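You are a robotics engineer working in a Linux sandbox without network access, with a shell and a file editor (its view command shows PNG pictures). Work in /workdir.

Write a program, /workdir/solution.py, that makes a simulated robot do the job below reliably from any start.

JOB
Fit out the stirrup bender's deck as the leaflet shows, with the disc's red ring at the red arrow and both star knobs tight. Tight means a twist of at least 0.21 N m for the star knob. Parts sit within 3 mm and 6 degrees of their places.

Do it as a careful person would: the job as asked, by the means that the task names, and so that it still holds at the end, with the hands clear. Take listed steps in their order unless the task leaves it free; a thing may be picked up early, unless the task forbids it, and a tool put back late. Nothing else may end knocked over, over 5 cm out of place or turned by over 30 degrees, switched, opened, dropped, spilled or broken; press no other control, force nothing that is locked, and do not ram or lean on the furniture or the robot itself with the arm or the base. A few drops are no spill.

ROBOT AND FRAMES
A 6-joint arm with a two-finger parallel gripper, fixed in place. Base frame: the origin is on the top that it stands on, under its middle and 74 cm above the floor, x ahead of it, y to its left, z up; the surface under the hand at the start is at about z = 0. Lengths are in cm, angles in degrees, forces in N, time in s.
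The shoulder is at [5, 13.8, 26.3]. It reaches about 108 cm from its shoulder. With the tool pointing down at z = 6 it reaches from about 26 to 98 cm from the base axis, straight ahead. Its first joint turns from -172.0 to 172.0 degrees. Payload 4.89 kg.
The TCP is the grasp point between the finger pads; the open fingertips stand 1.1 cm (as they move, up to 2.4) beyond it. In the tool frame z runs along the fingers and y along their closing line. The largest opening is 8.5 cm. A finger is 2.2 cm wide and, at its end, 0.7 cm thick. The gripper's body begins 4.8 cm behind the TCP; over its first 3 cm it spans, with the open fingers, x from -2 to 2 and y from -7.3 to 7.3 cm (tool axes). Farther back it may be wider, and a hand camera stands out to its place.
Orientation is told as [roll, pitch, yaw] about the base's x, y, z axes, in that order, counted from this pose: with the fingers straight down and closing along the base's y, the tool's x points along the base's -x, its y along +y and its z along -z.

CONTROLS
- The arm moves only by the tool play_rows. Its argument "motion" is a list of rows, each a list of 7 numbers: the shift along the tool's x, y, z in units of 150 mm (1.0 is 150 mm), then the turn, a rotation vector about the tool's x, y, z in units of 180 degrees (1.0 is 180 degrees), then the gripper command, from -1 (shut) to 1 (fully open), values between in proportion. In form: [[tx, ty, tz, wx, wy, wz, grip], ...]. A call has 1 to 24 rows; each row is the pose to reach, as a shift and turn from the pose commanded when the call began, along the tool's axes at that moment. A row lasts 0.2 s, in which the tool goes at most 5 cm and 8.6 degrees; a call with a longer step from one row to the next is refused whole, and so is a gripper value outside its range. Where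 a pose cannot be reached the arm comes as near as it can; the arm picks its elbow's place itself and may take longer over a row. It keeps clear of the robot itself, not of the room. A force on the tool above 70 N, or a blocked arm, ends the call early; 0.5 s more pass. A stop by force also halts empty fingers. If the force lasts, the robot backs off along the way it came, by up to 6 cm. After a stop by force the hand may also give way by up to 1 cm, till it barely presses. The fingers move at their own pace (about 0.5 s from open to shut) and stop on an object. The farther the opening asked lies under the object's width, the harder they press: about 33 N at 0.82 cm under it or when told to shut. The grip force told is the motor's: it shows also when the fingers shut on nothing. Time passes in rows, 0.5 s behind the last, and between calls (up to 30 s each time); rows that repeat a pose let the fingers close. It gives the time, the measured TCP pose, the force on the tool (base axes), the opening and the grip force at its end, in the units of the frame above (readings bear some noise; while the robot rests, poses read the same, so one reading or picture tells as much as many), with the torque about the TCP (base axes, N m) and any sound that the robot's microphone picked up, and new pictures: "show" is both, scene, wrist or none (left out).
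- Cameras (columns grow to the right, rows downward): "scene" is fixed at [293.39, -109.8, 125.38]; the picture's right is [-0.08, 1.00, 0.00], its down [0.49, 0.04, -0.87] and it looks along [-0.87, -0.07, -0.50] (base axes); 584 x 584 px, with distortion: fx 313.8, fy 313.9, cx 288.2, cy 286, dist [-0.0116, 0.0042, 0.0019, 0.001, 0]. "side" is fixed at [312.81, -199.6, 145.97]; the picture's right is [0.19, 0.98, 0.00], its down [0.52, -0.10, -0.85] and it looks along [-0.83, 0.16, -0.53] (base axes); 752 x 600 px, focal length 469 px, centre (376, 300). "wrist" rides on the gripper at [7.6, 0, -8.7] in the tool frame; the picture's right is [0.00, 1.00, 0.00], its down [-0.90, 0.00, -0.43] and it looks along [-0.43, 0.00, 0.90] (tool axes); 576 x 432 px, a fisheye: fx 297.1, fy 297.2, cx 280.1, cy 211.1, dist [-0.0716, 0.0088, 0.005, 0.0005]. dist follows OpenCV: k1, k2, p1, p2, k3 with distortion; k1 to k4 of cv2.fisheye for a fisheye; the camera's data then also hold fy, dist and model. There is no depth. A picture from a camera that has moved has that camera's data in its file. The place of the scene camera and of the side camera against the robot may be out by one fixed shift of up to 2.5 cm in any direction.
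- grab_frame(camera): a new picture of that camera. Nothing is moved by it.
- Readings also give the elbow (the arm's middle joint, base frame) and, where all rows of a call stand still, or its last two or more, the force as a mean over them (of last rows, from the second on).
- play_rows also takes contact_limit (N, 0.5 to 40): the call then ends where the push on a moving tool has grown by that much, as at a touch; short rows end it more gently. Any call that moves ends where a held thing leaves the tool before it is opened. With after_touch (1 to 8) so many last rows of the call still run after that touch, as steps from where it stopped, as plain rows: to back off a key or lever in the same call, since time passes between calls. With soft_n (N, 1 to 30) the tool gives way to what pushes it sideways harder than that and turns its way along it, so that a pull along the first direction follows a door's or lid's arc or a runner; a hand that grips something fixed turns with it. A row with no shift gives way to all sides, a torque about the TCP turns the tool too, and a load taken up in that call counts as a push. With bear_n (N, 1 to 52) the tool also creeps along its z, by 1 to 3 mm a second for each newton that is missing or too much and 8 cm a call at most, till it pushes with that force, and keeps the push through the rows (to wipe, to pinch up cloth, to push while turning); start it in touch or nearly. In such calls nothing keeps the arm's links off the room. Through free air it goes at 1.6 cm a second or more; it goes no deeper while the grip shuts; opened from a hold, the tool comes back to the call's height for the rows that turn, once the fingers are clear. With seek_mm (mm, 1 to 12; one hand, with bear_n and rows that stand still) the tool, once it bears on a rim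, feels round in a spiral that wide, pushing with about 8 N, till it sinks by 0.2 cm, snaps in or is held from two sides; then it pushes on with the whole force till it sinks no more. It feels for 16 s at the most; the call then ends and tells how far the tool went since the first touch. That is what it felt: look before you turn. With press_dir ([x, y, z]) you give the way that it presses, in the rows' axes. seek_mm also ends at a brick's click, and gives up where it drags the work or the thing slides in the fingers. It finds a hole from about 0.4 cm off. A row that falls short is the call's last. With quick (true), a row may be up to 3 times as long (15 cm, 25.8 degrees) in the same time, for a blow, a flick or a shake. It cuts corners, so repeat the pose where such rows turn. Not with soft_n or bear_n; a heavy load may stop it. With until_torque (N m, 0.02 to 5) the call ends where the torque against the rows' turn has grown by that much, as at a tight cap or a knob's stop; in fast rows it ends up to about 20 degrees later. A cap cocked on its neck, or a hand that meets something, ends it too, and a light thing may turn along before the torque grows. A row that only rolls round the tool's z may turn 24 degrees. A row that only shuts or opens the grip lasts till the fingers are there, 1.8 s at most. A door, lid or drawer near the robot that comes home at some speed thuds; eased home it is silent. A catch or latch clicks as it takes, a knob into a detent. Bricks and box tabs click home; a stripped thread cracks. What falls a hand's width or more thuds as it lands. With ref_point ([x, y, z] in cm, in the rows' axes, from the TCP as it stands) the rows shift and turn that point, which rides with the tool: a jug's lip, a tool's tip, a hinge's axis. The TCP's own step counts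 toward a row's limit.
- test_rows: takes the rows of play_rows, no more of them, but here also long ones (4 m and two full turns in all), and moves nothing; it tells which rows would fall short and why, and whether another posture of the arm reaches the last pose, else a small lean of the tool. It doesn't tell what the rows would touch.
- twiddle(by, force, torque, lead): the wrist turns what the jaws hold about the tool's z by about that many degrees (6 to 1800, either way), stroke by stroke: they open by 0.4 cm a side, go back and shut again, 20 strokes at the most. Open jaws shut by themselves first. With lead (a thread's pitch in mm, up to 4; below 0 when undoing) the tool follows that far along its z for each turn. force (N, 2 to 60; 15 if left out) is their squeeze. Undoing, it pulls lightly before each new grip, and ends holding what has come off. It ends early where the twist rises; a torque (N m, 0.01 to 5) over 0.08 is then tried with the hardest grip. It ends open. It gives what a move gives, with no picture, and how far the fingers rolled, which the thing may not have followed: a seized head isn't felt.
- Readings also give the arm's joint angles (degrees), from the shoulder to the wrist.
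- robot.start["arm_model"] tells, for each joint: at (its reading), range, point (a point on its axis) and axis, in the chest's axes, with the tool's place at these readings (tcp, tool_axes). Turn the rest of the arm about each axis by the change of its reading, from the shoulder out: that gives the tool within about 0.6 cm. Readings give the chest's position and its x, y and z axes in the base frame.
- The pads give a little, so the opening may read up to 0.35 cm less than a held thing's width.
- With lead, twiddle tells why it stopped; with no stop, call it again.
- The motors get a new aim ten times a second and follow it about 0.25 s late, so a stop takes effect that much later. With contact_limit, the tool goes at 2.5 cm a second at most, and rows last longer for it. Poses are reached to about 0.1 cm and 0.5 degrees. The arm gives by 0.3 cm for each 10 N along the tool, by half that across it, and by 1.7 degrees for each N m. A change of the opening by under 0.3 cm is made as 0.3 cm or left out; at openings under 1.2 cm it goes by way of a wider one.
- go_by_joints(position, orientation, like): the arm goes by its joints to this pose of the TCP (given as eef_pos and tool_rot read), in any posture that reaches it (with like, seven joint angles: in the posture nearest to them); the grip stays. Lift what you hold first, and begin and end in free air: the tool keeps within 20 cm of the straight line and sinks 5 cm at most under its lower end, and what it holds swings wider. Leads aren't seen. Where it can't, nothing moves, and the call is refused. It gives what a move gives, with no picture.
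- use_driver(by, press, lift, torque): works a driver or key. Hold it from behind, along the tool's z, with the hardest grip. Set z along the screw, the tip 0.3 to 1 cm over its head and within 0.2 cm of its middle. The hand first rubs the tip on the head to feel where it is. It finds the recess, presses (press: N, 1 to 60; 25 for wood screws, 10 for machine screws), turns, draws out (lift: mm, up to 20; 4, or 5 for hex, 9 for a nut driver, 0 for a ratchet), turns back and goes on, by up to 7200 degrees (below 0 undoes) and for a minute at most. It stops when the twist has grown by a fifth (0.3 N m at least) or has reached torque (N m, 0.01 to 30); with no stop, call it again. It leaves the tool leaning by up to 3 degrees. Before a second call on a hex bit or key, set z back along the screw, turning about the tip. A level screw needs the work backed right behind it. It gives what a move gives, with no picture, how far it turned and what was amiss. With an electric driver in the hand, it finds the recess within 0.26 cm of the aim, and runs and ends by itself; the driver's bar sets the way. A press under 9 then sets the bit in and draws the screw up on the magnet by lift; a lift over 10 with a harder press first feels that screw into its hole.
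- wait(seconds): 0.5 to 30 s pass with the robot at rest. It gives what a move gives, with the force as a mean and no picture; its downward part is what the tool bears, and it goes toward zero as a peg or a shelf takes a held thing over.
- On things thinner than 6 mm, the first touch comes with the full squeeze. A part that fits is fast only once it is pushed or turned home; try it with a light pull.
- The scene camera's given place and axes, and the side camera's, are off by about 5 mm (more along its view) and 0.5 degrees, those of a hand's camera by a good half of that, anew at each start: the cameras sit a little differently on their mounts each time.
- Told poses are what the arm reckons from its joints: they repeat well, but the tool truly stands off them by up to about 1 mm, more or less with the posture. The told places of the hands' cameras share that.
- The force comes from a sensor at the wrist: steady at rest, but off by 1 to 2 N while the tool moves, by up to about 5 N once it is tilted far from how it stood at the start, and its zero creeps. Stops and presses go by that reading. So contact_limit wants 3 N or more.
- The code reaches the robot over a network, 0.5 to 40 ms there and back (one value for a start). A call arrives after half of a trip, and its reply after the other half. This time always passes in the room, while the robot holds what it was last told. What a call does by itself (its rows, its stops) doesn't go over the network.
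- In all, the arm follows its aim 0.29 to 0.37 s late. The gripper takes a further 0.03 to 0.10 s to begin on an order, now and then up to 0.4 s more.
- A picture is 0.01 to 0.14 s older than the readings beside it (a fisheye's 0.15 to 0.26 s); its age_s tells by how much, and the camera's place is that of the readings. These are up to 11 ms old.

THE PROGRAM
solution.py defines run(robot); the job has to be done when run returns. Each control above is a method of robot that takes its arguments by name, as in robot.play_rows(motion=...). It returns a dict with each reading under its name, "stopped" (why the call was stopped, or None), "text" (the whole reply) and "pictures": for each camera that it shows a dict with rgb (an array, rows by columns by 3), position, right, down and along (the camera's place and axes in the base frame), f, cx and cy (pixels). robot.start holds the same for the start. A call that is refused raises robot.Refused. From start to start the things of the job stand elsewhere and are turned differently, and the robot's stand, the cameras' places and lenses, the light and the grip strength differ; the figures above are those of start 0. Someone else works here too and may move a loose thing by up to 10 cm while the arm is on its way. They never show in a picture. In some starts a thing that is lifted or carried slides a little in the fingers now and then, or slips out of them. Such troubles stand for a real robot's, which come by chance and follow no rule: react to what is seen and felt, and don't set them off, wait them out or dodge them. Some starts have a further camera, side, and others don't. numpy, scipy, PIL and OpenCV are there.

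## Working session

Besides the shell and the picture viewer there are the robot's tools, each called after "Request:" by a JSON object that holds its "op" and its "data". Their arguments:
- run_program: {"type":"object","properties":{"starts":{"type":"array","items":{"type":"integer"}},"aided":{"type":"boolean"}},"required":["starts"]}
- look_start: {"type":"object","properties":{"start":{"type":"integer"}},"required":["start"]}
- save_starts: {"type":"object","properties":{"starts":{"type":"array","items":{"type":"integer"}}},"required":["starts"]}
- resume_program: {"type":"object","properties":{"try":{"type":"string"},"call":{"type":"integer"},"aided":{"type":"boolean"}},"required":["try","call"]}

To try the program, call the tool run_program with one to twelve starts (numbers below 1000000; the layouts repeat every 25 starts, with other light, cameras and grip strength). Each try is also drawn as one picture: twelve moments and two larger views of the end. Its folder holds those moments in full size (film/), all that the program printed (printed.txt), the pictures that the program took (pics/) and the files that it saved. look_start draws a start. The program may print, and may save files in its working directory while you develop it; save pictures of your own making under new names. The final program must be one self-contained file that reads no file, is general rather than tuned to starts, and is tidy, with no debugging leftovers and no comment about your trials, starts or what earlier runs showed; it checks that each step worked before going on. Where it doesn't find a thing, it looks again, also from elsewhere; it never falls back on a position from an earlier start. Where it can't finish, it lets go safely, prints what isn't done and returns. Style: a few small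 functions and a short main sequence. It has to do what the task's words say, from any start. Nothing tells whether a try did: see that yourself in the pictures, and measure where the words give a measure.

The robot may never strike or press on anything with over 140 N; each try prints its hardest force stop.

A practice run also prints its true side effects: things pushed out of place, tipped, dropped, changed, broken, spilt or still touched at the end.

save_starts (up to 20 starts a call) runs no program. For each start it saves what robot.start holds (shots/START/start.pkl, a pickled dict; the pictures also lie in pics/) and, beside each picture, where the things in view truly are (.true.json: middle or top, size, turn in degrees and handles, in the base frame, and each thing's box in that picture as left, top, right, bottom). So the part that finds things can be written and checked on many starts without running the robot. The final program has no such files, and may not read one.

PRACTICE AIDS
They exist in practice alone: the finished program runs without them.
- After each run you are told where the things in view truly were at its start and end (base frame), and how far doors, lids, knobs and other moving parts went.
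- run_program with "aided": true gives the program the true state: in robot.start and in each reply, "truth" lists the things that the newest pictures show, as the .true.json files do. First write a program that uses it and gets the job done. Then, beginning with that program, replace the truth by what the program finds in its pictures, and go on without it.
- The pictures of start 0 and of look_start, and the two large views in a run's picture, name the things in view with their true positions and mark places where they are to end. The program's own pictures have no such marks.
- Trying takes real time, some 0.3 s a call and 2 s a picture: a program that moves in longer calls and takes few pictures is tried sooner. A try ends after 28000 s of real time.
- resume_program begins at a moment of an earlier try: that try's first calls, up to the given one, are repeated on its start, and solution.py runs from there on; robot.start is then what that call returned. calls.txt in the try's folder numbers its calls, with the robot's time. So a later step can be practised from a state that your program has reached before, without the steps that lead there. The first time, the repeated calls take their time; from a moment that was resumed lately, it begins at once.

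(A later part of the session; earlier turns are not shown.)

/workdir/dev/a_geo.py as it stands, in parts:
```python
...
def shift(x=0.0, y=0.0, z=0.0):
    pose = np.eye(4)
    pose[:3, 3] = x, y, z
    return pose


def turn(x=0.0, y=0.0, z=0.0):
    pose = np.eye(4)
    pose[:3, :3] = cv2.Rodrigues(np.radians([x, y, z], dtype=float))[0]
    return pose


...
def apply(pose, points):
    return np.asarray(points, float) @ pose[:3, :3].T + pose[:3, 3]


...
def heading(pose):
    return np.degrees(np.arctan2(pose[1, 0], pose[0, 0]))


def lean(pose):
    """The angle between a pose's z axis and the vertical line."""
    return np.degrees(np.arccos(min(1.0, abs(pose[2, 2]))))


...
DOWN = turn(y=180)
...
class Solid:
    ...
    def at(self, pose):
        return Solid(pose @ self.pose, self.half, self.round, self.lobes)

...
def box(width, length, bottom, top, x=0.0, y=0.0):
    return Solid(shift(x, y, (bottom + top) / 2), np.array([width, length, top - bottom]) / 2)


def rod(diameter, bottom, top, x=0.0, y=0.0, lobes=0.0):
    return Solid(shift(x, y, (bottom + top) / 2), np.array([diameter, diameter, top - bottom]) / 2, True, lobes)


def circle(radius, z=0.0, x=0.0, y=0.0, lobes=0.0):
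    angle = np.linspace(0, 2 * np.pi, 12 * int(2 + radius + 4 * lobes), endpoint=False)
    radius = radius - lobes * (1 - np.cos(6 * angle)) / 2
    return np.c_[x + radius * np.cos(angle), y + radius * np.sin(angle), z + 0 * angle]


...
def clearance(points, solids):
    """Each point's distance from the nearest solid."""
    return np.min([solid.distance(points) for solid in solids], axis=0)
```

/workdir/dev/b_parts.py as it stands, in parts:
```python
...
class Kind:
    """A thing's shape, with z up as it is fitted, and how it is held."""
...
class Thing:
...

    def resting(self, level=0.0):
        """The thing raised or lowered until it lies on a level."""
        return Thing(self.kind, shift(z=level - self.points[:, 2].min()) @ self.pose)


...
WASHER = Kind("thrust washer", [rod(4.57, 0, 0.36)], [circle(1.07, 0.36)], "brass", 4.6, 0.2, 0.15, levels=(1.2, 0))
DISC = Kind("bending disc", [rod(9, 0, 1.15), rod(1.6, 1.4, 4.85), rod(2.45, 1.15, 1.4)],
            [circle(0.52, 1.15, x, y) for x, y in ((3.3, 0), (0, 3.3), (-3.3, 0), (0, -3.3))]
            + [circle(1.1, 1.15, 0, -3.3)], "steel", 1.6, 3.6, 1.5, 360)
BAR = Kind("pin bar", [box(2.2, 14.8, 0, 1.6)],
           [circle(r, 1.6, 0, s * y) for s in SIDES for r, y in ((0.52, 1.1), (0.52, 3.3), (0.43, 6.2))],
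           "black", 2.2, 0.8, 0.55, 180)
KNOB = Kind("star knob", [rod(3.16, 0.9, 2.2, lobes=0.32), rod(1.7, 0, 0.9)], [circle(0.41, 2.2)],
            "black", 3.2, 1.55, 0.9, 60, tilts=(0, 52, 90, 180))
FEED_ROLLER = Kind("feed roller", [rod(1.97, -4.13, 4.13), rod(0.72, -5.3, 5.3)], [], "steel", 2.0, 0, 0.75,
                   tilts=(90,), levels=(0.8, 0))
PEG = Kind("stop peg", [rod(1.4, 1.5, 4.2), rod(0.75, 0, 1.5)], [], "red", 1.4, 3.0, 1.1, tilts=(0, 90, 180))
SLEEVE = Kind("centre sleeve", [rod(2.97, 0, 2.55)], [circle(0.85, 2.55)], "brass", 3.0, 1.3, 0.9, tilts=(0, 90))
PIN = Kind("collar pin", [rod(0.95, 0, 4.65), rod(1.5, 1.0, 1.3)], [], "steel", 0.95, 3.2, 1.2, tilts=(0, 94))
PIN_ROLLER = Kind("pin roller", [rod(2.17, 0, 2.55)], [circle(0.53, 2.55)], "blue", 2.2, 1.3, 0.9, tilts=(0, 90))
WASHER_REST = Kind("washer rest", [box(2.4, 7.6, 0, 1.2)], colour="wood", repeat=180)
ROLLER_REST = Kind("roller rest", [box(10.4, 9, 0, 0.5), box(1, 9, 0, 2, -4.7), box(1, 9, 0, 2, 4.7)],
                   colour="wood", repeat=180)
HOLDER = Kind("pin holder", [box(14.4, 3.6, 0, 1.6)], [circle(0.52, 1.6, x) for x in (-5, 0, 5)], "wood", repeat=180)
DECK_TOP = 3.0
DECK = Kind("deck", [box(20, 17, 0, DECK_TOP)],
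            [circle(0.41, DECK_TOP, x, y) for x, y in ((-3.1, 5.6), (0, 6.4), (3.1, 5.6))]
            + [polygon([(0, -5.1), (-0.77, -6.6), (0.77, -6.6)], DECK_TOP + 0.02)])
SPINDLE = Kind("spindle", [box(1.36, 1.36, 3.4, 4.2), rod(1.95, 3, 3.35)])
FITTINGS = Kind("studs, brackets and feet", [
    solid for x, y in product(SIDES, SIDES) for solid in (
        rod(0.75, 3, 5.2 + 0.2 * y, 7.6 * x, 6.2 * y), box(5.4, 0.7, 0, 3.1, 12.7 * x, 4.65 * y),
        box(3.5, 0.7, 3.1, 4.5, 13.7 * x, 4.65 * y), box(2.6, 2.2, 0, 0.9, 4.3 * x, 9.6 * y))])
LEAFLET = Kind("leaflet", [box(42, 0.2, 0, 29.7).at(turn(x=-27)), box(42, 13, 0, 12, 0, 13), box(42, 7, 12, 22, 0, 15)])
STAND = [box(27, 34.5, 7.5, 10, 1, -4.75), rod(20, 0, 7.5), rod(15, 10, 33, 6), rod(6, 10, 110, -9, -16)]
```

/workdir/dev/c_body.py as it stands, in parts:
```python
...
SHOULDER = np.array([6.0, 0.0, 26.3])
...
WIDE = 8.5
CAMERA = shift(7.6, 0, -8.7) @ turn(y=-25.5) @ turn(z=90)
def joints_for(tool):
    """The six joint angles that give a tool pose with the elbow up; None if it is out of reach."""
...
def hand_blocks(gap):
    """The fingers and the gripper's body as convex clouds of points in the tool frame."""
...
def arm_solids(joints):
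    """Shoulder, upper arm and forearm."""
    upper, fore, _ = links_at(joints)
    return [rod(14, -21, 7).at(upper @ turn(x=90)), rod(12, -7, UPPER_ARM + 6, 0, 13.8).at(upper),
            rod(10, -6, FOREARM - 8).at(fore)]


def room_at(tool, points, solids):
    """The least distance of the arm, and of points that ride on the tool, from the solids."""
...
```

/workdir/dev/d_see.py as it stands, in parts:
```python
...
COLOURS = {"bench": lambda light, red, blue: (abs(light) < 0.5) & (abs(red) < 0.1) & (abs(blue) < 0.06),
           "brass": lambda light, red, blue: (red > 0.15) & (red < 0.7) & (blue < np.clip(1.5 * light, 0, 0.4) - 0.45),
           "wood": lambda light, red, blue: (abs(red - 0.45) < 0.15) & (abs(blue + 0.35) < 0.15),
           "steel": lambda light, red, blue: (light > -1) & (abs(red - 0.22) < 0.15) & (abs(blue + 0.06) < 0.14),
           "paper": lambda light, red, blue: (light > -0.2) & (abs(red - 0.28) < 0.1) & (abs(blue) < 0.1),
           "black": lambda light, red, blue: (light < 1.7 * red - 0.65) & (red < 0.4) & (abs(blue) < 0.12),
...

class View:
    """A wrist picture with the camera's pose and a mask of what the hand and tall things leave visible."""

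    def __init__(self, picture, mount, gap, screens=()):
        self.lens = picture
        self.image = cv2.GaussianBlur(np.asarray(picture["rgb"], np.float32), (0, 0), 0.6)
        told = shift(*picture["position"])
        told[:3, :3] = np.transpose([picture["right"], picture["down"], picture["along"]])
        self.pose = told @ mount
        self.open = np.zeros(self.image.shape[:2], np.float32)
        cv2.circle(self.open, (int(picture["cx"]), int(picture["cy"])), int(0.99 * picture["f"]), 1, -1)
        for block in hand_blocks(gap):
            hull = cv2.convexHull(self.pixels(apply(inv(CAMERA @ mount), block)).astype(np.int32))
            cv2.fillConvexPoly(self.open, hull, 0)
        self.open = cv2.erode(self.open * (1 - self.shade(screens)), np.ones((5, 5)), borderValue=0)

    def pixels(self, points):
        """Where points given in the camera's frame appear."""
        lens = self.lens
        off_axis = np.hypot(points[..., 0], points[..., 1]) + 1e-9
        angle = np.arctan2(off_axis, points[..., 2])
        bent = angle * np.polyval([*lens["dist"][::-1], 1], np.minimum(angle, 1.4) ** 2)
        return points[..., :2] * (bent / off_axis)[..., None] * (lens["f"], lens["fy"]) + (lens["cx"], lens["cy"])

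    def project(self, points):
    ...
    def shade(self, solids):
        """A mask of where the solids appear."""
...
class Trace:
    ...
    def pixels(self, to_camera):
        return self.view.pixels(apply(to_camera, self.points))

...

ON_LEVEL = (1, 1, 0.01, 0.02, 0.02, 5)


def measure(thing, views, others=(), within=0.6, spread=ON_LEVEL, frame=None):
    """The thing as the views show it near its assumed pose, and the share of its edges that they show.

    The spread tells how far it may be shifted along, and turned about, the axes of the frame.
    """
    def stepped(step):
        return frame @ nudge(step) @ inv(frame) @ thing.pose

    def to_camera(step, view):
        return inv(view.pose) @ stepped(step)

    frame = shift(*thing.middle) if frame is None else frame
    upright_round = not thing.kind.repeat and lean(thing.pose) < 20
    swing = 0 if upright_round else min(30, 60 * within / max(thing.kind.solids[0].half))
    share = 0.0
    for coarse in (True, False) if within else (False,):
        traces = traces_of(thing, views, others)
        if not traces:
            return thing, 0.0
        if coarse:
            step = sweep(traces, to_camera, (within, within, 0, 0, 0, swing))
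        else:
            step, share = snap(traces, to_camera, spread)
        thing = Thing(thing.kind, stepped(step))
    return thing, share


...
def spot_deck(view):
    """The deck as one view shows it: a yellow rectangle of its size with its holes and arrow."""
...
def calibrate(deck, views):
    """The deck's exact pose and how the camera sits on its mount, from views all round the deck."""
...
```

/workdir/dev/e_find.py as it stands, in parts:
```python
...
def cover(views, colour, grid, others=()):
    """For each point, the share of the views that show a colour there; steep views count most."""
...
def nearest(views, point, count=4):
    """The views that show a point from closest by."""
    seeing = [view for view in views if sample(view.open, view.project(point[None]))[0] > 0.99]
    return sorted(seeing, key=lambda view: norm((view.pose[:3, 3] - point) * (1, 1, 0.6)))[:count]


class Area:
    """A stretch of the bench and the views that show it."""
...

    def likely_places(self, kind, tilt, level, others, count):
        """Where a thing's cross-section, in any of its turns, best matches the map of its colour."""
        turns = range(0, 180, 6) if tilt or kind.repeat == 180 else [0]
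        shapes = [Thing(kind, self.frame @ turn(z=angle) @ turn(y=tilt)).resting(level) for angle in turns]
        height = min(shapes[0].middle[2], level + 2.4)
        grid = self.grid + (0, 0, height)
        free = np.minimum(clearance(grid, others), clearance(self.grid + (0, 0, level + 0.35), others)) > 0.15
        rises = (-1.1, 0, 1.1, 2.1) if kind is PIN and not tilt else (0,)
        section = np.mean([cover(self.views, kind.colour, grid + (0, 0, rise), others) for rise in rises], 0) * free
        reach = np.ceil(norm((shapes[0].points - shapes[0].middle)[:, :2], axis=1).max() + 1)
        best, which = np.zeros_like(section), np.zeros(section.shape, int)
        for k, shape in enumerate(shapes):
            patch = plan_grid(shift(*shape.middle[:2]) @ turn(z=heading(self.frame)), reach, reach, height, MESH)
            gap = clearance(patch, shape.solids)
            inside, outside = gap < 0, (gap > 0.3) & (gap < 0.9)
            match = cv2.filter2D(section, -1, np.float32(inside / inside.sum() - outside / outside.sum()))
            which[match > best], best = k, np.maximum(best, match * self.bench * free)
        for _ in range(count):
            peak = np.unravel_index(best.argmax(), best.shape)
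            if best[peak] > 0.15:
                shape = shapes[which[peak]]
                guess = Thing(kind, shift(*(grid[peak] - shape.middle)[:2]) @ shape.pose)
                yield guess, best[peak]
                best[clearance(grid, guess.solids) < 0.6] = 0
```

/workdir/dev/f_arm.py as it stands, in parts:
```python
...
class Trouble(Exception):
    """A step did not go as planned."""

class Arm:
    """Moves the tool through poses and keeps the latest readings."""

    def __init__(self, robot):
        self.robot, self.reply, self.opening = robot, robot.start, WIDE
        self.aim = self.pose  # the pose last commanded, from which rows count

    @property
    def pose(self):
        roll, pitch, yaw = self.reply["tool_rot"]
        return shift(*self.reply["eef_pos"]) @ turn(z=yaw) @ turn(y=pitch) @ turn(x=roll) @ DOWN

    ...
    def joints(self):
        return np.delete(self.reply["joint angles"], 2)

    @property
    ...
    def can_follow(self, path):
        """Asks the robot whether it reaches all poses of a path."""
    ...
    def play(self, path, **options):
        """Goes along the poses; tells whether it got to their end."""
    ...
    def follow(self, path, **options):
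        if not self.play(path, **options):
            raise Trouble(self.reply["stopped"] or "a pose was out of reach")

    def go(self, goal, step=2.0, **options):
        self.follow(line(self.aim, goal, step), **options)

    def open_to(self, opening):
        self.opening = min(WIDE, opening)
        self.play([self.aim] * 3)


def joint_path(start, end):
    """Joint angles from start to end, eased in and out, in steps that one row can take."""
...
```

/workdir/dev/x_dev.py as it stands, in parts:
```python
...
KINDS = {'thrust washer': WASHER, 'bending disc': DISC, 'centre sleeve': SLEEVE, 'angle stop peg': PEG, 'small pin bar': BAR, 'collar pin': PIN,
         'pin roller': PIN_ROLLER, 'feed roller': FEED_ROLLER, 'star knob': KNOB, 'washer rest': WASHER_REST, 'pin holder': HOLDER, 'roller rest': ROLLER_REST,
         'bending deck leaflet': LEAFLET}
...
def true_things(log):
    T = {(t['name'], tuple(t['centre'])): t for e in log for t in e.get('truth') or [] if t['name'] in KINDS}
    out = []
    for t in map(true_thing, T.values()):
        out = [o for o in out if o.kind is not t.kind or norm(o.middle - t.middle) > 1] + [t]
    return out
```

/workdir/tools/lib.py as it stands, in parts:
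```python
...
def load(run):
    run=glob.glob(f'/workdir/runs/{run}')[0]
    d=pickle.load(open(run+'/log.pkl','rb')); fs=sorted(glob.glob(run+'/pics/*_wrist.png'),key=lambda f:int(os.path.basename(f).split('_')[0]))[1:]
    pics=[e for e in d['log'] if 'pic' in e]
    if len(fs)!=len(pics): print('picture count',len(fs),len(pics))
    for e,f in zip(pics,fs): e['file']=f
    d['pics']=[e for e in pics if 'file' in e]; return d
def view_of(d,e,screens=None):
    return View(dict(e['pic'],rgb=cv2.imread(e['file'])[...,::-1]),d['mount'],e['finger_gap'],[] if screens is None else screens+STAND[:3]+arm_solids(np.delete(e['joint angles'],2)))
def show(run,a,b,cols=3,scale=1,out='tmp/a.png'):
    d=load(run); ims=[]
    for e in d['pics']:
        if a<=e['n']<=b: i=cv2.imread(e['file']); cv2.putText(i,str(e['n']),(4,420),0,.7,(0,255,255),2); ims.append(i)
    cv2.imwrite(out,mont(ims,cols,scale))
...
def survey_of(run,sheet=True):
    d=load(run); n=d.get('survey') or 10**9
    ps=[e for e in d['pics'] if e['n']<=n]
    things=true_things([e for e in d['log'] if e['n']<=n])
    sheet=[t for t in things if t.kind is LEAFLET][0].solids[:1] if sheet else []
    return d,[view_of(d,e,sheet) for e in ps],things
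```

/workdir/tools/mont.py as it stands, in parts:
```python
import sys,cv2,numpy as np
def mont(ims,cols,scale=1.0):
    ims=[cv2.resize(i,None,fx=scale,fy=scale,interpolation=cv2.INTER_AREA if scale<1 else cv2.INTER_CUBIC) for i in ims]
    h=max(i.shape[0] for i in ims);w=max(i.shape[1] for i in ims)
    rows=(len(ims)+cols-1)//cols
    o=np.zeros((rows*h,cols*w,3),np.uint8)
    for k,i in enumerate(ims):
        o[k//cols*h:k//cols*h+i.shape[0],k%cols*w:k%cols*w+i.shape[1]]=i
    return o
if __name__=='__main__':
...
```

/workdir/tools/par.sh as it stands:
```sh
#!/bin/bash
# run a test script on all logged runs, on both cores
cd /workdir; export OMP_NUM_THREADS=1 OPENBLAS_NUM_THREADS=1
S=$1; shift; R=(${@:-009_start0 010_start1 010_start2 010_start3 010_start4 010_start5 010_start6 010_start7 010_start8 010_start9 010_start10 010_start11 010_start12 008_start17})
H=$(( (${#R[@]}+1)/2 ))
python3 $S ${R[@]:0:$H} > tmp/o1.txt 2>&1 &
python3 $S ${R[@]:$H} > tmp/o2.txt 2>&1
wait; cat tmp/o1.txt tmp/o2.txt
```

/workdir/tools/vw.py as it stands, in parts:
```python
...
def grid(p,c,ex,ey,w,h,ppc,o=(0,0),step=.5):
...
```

```bash
cd /workdir && cat > tools/t_look.py <<'E'
exec(open('/workdir/tools/lib.py').read())
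def tool_of(e):
    r,p,y=e['tool_rot']; return shift(*e['eef_pos'])@turn(z=y)@turn(y=p)@turn(x=r)@DOWN
out=[]
for r in sys.argv[1:]:
    if r[:3]!='010': continue
    d=load(r); P=d['pics']; D=d['deck']; fixed=[Thing(DECK,D),Thing(FITTINGS,D)]
    rests=[s for t in true_things(d['log']) if t.kind in (ROLLER_REST,WASHER_REST) for s in t.solids]
    for i,e in enumerate(P):
        if e.get('tag') not in ('low','seated'): continue
        kind=[k for k in KINDS.values() if k.name==e['kind']][0]; th=Thing(kind,e['pose']); tool=tool_of(e)
        T=sorted([t for t in e['truth'] if KINDS.get(t['name']) is kind],key=lambda t:norm(t['centre']-th.middle))
        if not T: continue
        R=turn(z=heading(tool@turn(z=90))-90)[:3,:3]; oth=[s for t in fixed for s in t.solids]+rests
        sets={'seated':[i]} if e['tag']=='seated' else {'top':[i-1],'low':[i],'around':[i+1],'top+low':[i-1,i]}
        for nm,ix in sets.items():
            m,s=measure(th,[view_of(d,P[k]) for k in ix],oth,within=0.8 if kind is KNOB else .6)
            out.append((r,e['n'],nm,kind.name,((m.middle-T[0]['centre'])@R)[:2],((T[0]['centre']-th.middle)@R)[:2],float(s)))
        if e['tag']=='seated': fixed.append(th)
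pickle.dump(out,open('tmp/look_'+sys.argv[1]+'.pkl','wb'))
E
cat > tools/r_look.py <<'E'
import pickle,glob,numpy as np
np.set_printoptions(suppress=True,precision=2,linewidth=170)
R=[x for f in glob.glob('/workdir/tmp/look_*.pkl') for x in pickle.load(open(f,'rb'))]
for k in sorted({x[3] for x in R}):
  o=[]
  for tag in ('top','low','around','top+low','seated'):
    X=[x for x in R if x[3]==k and x[2]==tag and abs(x[5]).max()<1]
    e=np.array([x[4] for x in X]); s=np.array([x[6] for x in X])
    o.append(f'{tag} {e[:,0].mean()*100:.0f}±{e[:,0].std()*100:.0f} max{abs(e).max()*100:.0f} s{s.min()*100:.0f}/{np.median(s)*100:.0f}')
  print(f'{k:14s}',' | '.join(o))
for x in R:
    if abs(x[5]).max()>=1 and x[2] in('low','seated'): print(x)
E
rm -f tmp/look_*; tools/par.sh tools/t_look.py; python3 tools/r_look.py
```

```text
bending disc   top 1±3 max9 s84/87 | low 1±3 max9 s67/75 | around 1±2 max10 s65/70 | top+low 1±3 max9 s75/79 | seated 4±4 max11 s75/77
centre sleeve  top 3±5 max14 s78/89 | low -0±4 max13 s77/85 | around -0±4 max11 s66/73 | top+low 1±5 max11 s74/84 | seated 1±5 max14 s61/69
collar pin     top -3±7 max19 s33/62 | low 5±7 max17 s34/48 | around 4±9 max21 s41/51 | top+low 0±5 max13 s39/52 | seated 1±6 max15 s50/61
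feed roller    top 1±6 max43 s54/65 | low 6±9 max50 s44/53 | around 2±8 max13 s39/51 | top+low 3±6 max42 s40/54 | seated -7±12 max25 s41/52
pin bar        top 0±5 max14 s59/80 | low -1±4 max13 s56/78 | around -0±4 max10 s51/76 | top+low -0±4 max13 s57/78 | seated 1±5 max13 s66/73
pin roller     top 1±4 max17 s72/87 | low 1±5 max13 s71/80 | around 0±6 max16 s54/66 | top+low 1±5 max15 s74/83 | seated -1±3 max12 s60/70
star knob      top 1±5 max12 s85/94 | low -1±5 max11 s65/74 | around -0±5 max14 s60/70 | top+low 0±5 max12 s75/80 | seated 1±3 max10 s54/73
stop peg       top 1±4 max8 s85/98 | low -2±5 max11 s51/70 | around -2±5 max11 s67/73 | top+low -0±5 max9 s62/77 | seated -4±4 max12 s59/66
thrust washer  top -1±5 max11 s77/93 | low -4±4 max12 s66/73 | around -4±3 max12 s59/70 | top+low -2±4 max11 s72/81 | seated -1±6 max11 s55/64
('010_start11', 417, 'low', 'pin roller', array([0.62, 9.44]), array([ 0.  , -9.52]), 0.0327182300388813)
('010_start3', 338, 'low', 'centre sleeve', array([-7.34, -2.51]), array([7.06, 2.02]), 0.037799470126628876)
('010_start4', 331, 'low', 'centre sleeve', array([ 0.42, -4.94]), array([-1.22,  5.  ]), 0.029827691614627838)
```

```bash
cd /workdir
python3 - <<'E'
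s=open('dev/d_see.py').read()
a=s.index('class View:'); b=s.index('    def pixels(self, points):\n        """Where')
s=s[:a]+'''class View:
    """A wrist picture with the camera's pose and a mask of what the hand and the screens leave visible."""

    def __init__(self, reply, mount, screens=()):
        self.reply, self.lens = reply, reply["pictures"]["wrist"]
        self.image = cv2.GaussianBlur(np.asarray(self.lens["rgb"], np.float32), (0, 0), 0.6)
        told = shift(*self.lens["position"])
        told[:3, :3] = np.transpose([self.lens[axis] for axis in ("right", "down", "along")])
        self.pose = told @ mount
        self.open = np.zeros(self.image.shape[:2], np.float32)
        cv2.circle(self.open, (int(self.lens["cx"]), int(self.lens["cy"])), int(0.99 * self.lens["f"]), 1, -1)
        for block in hand_blocks(reply["finger_gap"]):
            hull = cv2.convexHull(np.int32(self.pixels(apply(inv(CAMERA @ mount), block))))
            cv2.fillConvexPoly(self.open, hull, 0)
        self.open = cv2.erode(self.open * (1 - self.shade(screens)), np.ones((5, 5)), borderValue=0)

'''+s[b:]
s=s.replace('''    upright_round = not thing.kind.repeat and lean(thing.pose) < 20
    swing = 0 if upright_round else min(30, 60 * within / max(thing.kind.solids[0].half))''','''    upright_round = not thing.kind.repeat and lean(thing.pose) < 5
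    swing = 0 if upright_round else min(30, 75 * within / max(thing.kind.solids[0].half))''')
s=s.replace("ON_LEVEL = (1, 1, 0.01, 0.02, 0.02, 5)\n","ON_LEVEL = (1, 1, 0.01, 0.02, 0.02, 5)\nANYHOW = (1, 1, 0.5, 8, 8, 8)\n")
open('dev/d_see.py','w').write(s)

s=open('dev/b_parts.py').read()
a=s.index('LEAFLET = '); b=s.index('STAND = ')
s=s[:a]+'''LEAFLET = Kind("leaflet", [box(42, 0.1, 0, 29.7).at(turn(x=-27))], repeat=360)
LEAFLET_MARGIN = Kind("leaflet's lower margin", [box(42, 1.5, 0, 1)], colour="paper", repeat=180)
LEAFLET_PROP = Kind("leaflet's prop", [box(42, 19, 0, 2.5, 0, 10.2), box(42, 13, 2.5, 12, 0, 13), box(42, 7, 12, 22, 0, 15)])
'''+s[b:]
s=s.replace('''rod(6, 10, 110, -9, -16)]
''','''rod(6, 10, 110, -9, -16)]

STOCK = {DISC: 1, BAR: 2, FEED_ROLLER: 2, WASHER: 1, SLEEVE: 1, KNOB: 2, PEG: 1, PIN_ROLLER: 2,
         HOLDER: 1, ROLLER_REST: 1, WASHER_REST: 1, PIN: 2}
''')
open('dev/b_parts.py','w').write(s)

s=open('dev/e_find.py').read()
s=s.rstrip('\n')+'''

    def find(self, kind, others, fallen=False):
        """The thing of a kind that the views show best, or None. A fallen one may lie anyhow and on anything."""
        tilts, levels = (kind.tilts, {*kind.levels, 1.5, DECK_TOP, 4.5}) if fallen else (kind.tilts[:1], kind.levels)
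        found = []
        for tilt, level in product(tilts, levels):
            for guess, match in self.likely_places(kind, tilt, level, others, 7 if kind is PIN and not level else 3):
                views = nearest(self.views, guess.middle)
                for way in ways_round(guess, views):
                    found.append((*measure(measure(way, views, others, 0.9)[0], views, others, 0.3), match))
        found.sort(key=merit, reverse=True)
        for thing, share, match in found[:3] if fallen else []:
            leaning, better = measure_leaning(thing, nearest(self.views, thing.middle, 5), others)
            if better > share + 0.1:
                found.append((leaning, better - 0.1, match))
        found = [(thing, share, match) for thing, share, match in found
                 if share > 0.33 and clearance(thing.middle, others) > 0 and thing.points[:, 2].min() > -0.3]
        return max(found, key=merit)[0] if found and max(map(merit, found)) > LEAST_MERIT else None


LEAST_MERIT = 0.2


def merit(finding):
    _, share, match = finding
    return share * np.sqrt(match)


def ways_round(thing, views):
    """The turns of a thing that its cross-section does not tell apart."""
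    if thing.kind is DISC:
        ring = circle(3.3, 1.15)
        x, y, _ = cover(views, "red", apply(thing.pose, ring)) @ ring
        return [Thing(DISC, thing.pose @ turn(z=np.degrees(np.arctan2(y, x)) + 90))]
    lopsided = thing.kind in (KNOB, PEG, PIN) and lean(thing.pose) > 5
    return [thing.turned(turn(z=angle)) for angle in (0, 180)[:1 + lopsided]]


def measure_leaning(thing, views, others):
    """The best fit of a thing that may lean on something."""
    starts = [thing] + [thing.turned(turn(z=way) @ turn(x=18) @ turn(z=-way)) for way in range(0, 360, 60)]
    fits = [measure(start, views, others, 0.6, ANYHOW) for start in starts]
    return measure(max(fits, key=lambda fit: fit[1])[0], views, others, 0, ANYHOW)


'''
open('dev/e_find.py','w').write(s)
s=open('dev/b_parts.py').read()
s=s.replace('''    def resting(self''','''    def turned(self, rotation):
        """The thing turned in place about the base axes."""
        return Thing(self.kind, shift(*self.middle) @ rotation @ shift(*-self.middle) @ self.pose)

    def resting(self''')
open('dev/b_parts.py','w').write(s)

s=open('tools/lib.py').read()
a=s.index('def view_of'); b=s.index('def show(')
s=s[:a]+'''def reply_of(e): return dict(e,pictures={'wrist':dict(e['pic'],rgb=cv2.imread(e['file'])[...,::-1])})
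def view_of(d,e,screens=None):
    return View(reply_of(e),d['mount'],[] if screens is None else screens+STAND[:3]+arm_solids(np.delete(e['joint angles'],2)))
'''+s[b:]
open('tools/lib.py','w').write(s)
E
cat > dev/h_cell.py <<'E'
# ---------------------------------------------------------------- the work cell

HEADROOM = 5.6  # over every loose part


class Cell:
    """The arm together with what is known of the bench."""

    def __init__(self, robot):
        self.arm, self.mount = Arm(robot), np.eye(4)
        self.deck = None
        self.held = None  # its pose is in the tool frame
        self.fixed, self.loose, self.screens, self.spots = [], [], STAND[:3], []

    def solids(self, but=None):
        return STAND + [solid for thing in self.fixed + self.loose if thing is not but for solid in thing.solids]

    def missing(self):
        kinds = [thing.kind for thing in self.fixed + self.loose]
        return [kind for kind, count in STOCK.items() for _ in range(count - kinds.count(kind))]

    def load(self):
        """Points on the hand and on what it holds, in the tool frame."""
        return np.vstack(hand_blocks(self.arm.gap) + ([self.held.points] if self.held else []))

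    def route(self, goal, detours=60):
        """A path through free air to a tool pose, or None."""
        points, solids = self.load(), self.solids() + [box(400, 400, -50, HEADROOM - 1)]
        start, end = self.arm.joints, joints_for(goal)
        if room_at(goal, points, solids) < 0:
            return None
        need = min(1.5, *(room_at(tool, points, solids) - 0.3 for tool in (self.arm.pose, goal)))
        chance = np.random.default_rng(0)
        for attempt in range(detours + 1):
            via = (start + end) / 2 + chance.normal((0, -4, -4, -8, 0, 0), 3 + attempt / 3)
            path = joint_path(start, via) + joint_path(via, end) if attempt else joint_path(start, end)
            if all(room_at(pose, points, solids) >= need for pose in path) and self.arm.can_follow(path):
                return path[:-1] + [goal]
        return None

    def travel(self, goal):
        path = self.route(goal)
        if path is None:
            raise Trouble("there is no free way")
        self.arm.follow(path)

    def view_of(self, reply):
        return View(reply, self.mount, self.screens + arm_solids(joints_of(reply)))

    def look(self):
        return self.view_of(self.arm.snapshot())

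    def look_down_on(self, point, distance):
        """A view of a point from as nearly straight above as the arm can get; None if it cannot get near."""
        points, solids, start = self.load(), self.solids(), self.arm.joints
        out = np.degrees(np.arctan2(*(point - SHOULDER)[1::-1]))
        for slant, way in [(0, 0)] + list(product((15, 30, 45), range(0, 360, 45))):
            over = shift(*point) @ turn(z=out + way) @ turn(y=slant) @ shift(z=distance * (1 + slant / 200))
            tools = [over @ turn(z=yaw) @ DOWN @ shift(*-CAMERA[:3, 3]) for yaw in range(0, 360, 20)]
            tools = [tool for tool in tools if room_at(tool, points, solids) > 1.5]
            for tool in sorted(tools, key=lambda tool: abs(joints_for(tool)[5] - start[5] / 2))[:3]:
                path = self.route(tool, 15)
                if path:
                    self.arm.follow(path)
                    return self.look()
        return None

    def look_over(self, points, distance):
        self.arm.open_to(WIDE)
        return [view for view in (self.look_down_on(point, distance) for point in points) if view]

    def round_deck(self, places):
        return [apply(self.deck.pose, (x, y, 0)) for x, y in places]


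def find_deck(cell):
    """Rises over everything on the bench and looks round until the deck is seen."""
    arm = cell.arm
    deck = spot_deck(cell.look())
    arm.go(shift(z=max(0.0, 34 - arm.pose[2, 3])) @ arm.pose)
    for reach, bearing in product((45, 65), (10, -35, -70, 45, -105, 80)):
        if deck:
            break
        path = cell.route(shift(SHOULDER[0]) @ turn(z=bearing) @ shift(reach, 0, 34) @ DOWN, 0)
        if path:
            arm.follow(path)
            deck = spot_deck(cell.look())
    if not deck:
        raise Trouble("the deck is not in sight")
    return deck


def measure_deck(cell, deck):
    """Looks at the deck from all sides, which fixes its pose and the camera's mount."""
    cell.fixed = [Thing(kind, deck.pose) for kind in (DECK, FITTINGS)]
    stations = [(0, 0, 34, 0), (0, 5, 30, 90), (0, 0, 13, 170), (-7, 0, 14, 90), (7, 0, 14, 90),
                (7, 0, 11, 0), (0, 0, 13, -80), (0, 0, 13, -140)]
    views = []
    for x, y, z, yaw in stations:
        path = cell.route(deck.pose @ shift(x, y, z) @ turn(z=yaw) @ DOWN, 0)
        if path:
            cell.arm.follow(path)
            views.append(cell.look())
    if len(views) < 4:
        raise Trouble("the deck is out of reach")
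    cell.deck, cell.mount, share = calibrate(deck, views)
    if share < 0.6:
        raise Trouble("the deck could not be measured")
    cell.fixed = [Thing(kind, cell.deck.pose) for kind in (DECK, FITTINGS)]
    return views


def spot_leaflet(area, others):
    """The leaflet, told by its white lower margin and the outline of its sheet, or None."""
    fits = [measure(measure(Thing(LEAFLET, margin.pose @ turn(z=way) @ shift(y=-1)), area.views, within=1.5)[0], area.views)
            for margin, _ in area.likely_places(LEAFLET_MARGIN, 0, 0, others, 3) for way in (0, 180)]
    leaflet, share = max(fits, key=lambda fit: fit[1], default=(None, 0))
    return leaflet if share > 0.25 else None


def find_leaflet(cell, views):
    """Finds the leaflet, the one tall thing to keep clear of, from above its height."""
    for places in ([(-14, 16), (14, 16)], [(30, 20), (0, 22), (-30, 20), (0, -15)]):
        views = [cell.view_of(view.reply) for view in views] + cell.look_over(cell.round_deck(places), 41)
        leaflet = spot_leaflet(Area(views, cell.deck.pose, 50, 42), cell.solids())
        if leaflet:
            cell.fixed += [leaflet, Thing(LEAFLET_PROP, leaflet.pose)]
            cell.screens += leaflet.solids
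            return [cell.view_of(view.reply) for view in views]
    raise Trouble("the leaflet is not in sight")


ROUNDS = ([(20, 14), (38, 12), (38, -12), (20, -15), (0, -17), (-20, -12), (-40, -6), (-42, 16), (-22, 14), (0, 15)],
          [(14, 0), (30, 24), (46, 0), (30, -20), (10, -22), (-12, -22), (-30, 2), (-52, 4), (-34, 26), (-14, 6)])


def take_stock(cell, area, fallen):
    for kind in cell.missing():
        thing = area.find(kind, cell.solids(), fallen and bool(kind.width))
        if thing:
            cell.loose.append(thing)


def survey(cell, views=(), fallen=False):
    """Looks over the whole bench for the things that are not accounted for, and notes its bare spots."""
    for places in ROUNDS:
        views = [*views, *cell.look_over(cell.round_deck(places), 32)]
        area = Area(views, cell.deck.pose @ shift(y=5), 62, 40)
        take_stock(cell, area, fallen)
        cell.spots = area.bare_spots()
        if not cell.missing():
            return


def search_near(cell, point):
    """Looks round a point for what was moved or dropped there, then over the whole bench."""
    middle = shift(*point[:2])
    views = cell.look_over(apply(middle, [(0, 0, 0), (9, 0, 0), (0, 9, 0), (-9, 0, 0), (0, -9, 0)]), 26)
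    for thing in [thing for thing in cell.loose if norm(thing.middle[:2] - point[:2]) < 14]:
        seen, share = measure(thing, nearest(views, thing.middle), cell.solids(but=thing))
        thing.pose = seen.pose
        if share < 0.33:
            cell.loose.remove(thing)
    if views:
        take_stock(cell, Area(views, middle, 24, 24), fallen=True)
    if any(kind.width for kind in cell.missing()):
        survey(cell, views, fallen=True)


E
python3 - <<'E'
s=open('/workdir/dev/e_find.py').read()
s=s.replace('''    def likely_places(self''','''    def bare_spots(self):
        """Points with bare bench all round them."""
        wide = cv2.erode(cv2.medianBlur(self.bare, 9), np.ones((41, 41)), borderValue=0)
        return list(self.grid[::8, ::8][wide[::8, ::8] > 0])

    def likely_places(self''')
open('/workdir/dev/e_find.py','w').write(s)
s=open('/workdir/dev/b_parts.py').read()
s=s.replace('SPINDLE = Kind("spindle", [box(1.36, 1.36, 3.4, 4.2), rod(1.95, 3, 3.35)])\n','')
s=s.replace('FITTINGS = Kind("studs, brackets and feet", [','FITTINGS = Kind("spindle, studs, brackets and feet", [rod(1.95, 3, 4.3)] + [')
open('/workdir/dev/b_parts.py','w').write(s)
s=open('/workdir/dev/f_arm.py').read()
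s=s.replace('''        return np.delete(self.reply["joint angles"], 2)
''','''        return joints_of(self.reply)
''').replace('''class Arm:''','''def joints_of(reply):
    return np.delete(reply["joint angles"], 2)


class Arm:''')
s=s.replace('''        self.opening = min(WIDE, opening)
        self.play([self.aim] * 3)
''','''        if self.opening != opening:
            self.opening = opening
            self.play([self.aim] * 2)

    def snapshot(self):
        self.play([self.aim], show="wrist")
        return self.reply
''')
open('/workdir/dev/f_arm.py','w').write(s)
E
cat > tools/t_survey.py <<'E'
exec(open('/workdir/tools/lib.py').read())
class R: start=None
for r in sys.argv[1:]:
    d,views,things=survey_of(r,False); D=d['deck']; t0=time.time()
    R.start=views[0].reply; cell=Cell(R); cell.mount=d['mount']; cell.fixed=[Thing(k,D) for k in (DECK,FITTINGS)]
    leaf=[t for t in things if t.kind is LEAFLET][0]
    first=[v for v in views if abs(apply(inv(D),v.pose[:3,3])[0])<22 and apply(inv(D),v.pose[:3,3])[1]>-9 and 'leaflet' not in v.reply]
    L=spot_leaflet(Area(first,D,50,42),cell.solids())
    o=f'{r} leaflet {len(first)} '+(f'{(inv(leaf.pose)@L.pose)[:2,3].round(1)} {heading(inv(leaf.pose)@L.pose):.1f} s{measure(L,first,within=0)[1]:.2f}' if L else 'NONE')+f' t{time.time()-t0:.0f}'
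    L=L or leaf; cell.fixed+=[L,Thing(LEAFLET_PROP,L.pose)]; cell.screens=cell.screens+L.solids
    views=[cell.view_of(v.reply) for v in views]
    area=Area(views,D@shift(y=5),62,40); take_stock(cell,area,False)
    for t in cell.loose:
        T=min([x for x in things if x.kind is t.kind],key=lambda x:norm(x.middle-t.middle)); e=norm(T.middle-t.middle)
        if e>.25: o+=f' | {t.kind.name} err {e:.1f} at {apply(inv(D),t.middle).round()}'
        if t.kind is DISC: o+=f' disc {heading(inv(T.pose)@t.pose):.0f}'
    print(o,'missing',[k.name for k in cell.missing()],len(area.bare_spots()),f't{time.time()-t0:.0f}',flush=True)
E
tools/par.sh tools/t_survey.py
```

```text
009_start0 leaflet 11 [0.2 0.2] 0.2 s0.59 t2 disc -0 missing [] 542 t38
010_start1 leaflet 11 [-0.1  0.3] -0.5 s0.64 t2 disc 0 missing [] 715 t36
010_start2 leaflet 11 [-0.   0.1] 0.1 s0.55 t2 disc 0 | feed roller err 0.9 at [25.  9.  2.] missing [] 611 t35
010_start3 leaflet 11 [0.1 0.3] -0.1 s0.61 t2 disc 0 missing [] 618 t35
010_start4 leaflet 11 [0.1 0.3] 0.4 s0.63 t2 disc -0 missing [] 587 t35
010_start5 leaflet 11 [6.  0.3] 0.3 s0.45 t2 disc -1 missing [] 473 t39
010_start6 leaflet 11 [-0.   0.2] -0.2 s0.64 t2 disc -0 missing [] 687 t37
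010_start7 leaflet 11 [0.1 0.1] 0.0 s0.71 t2 disc 0 missing [] 491 t38
010_start8 leaflet 11 [0.  0.1] 0.4 s0.63 t2 disc 0 missing [] 659 t36
010_start9 leaflet 11 [2.5 0.1] -0.4 s0.54 t2 disc -0 missing [] 500 t35
010_start10 leaflet 11 [2.6 0.2] 0.1 s0.50 t2 disc 0 missing [] 595 t34
010_start11 leaflet 12 [1.1 0.2] 0.2 s0.59 t2 disc 0 missing [] 475 t36
010_start12 leaflet 11 [-0.   0.3] 0.2 s0.56 t2 disc 0 missing [] 592 t37
008_start17 leaflet 12 [-0.2  0.2] -0.6 s0.54 t2 disc 0 missing [] 543 t38
```

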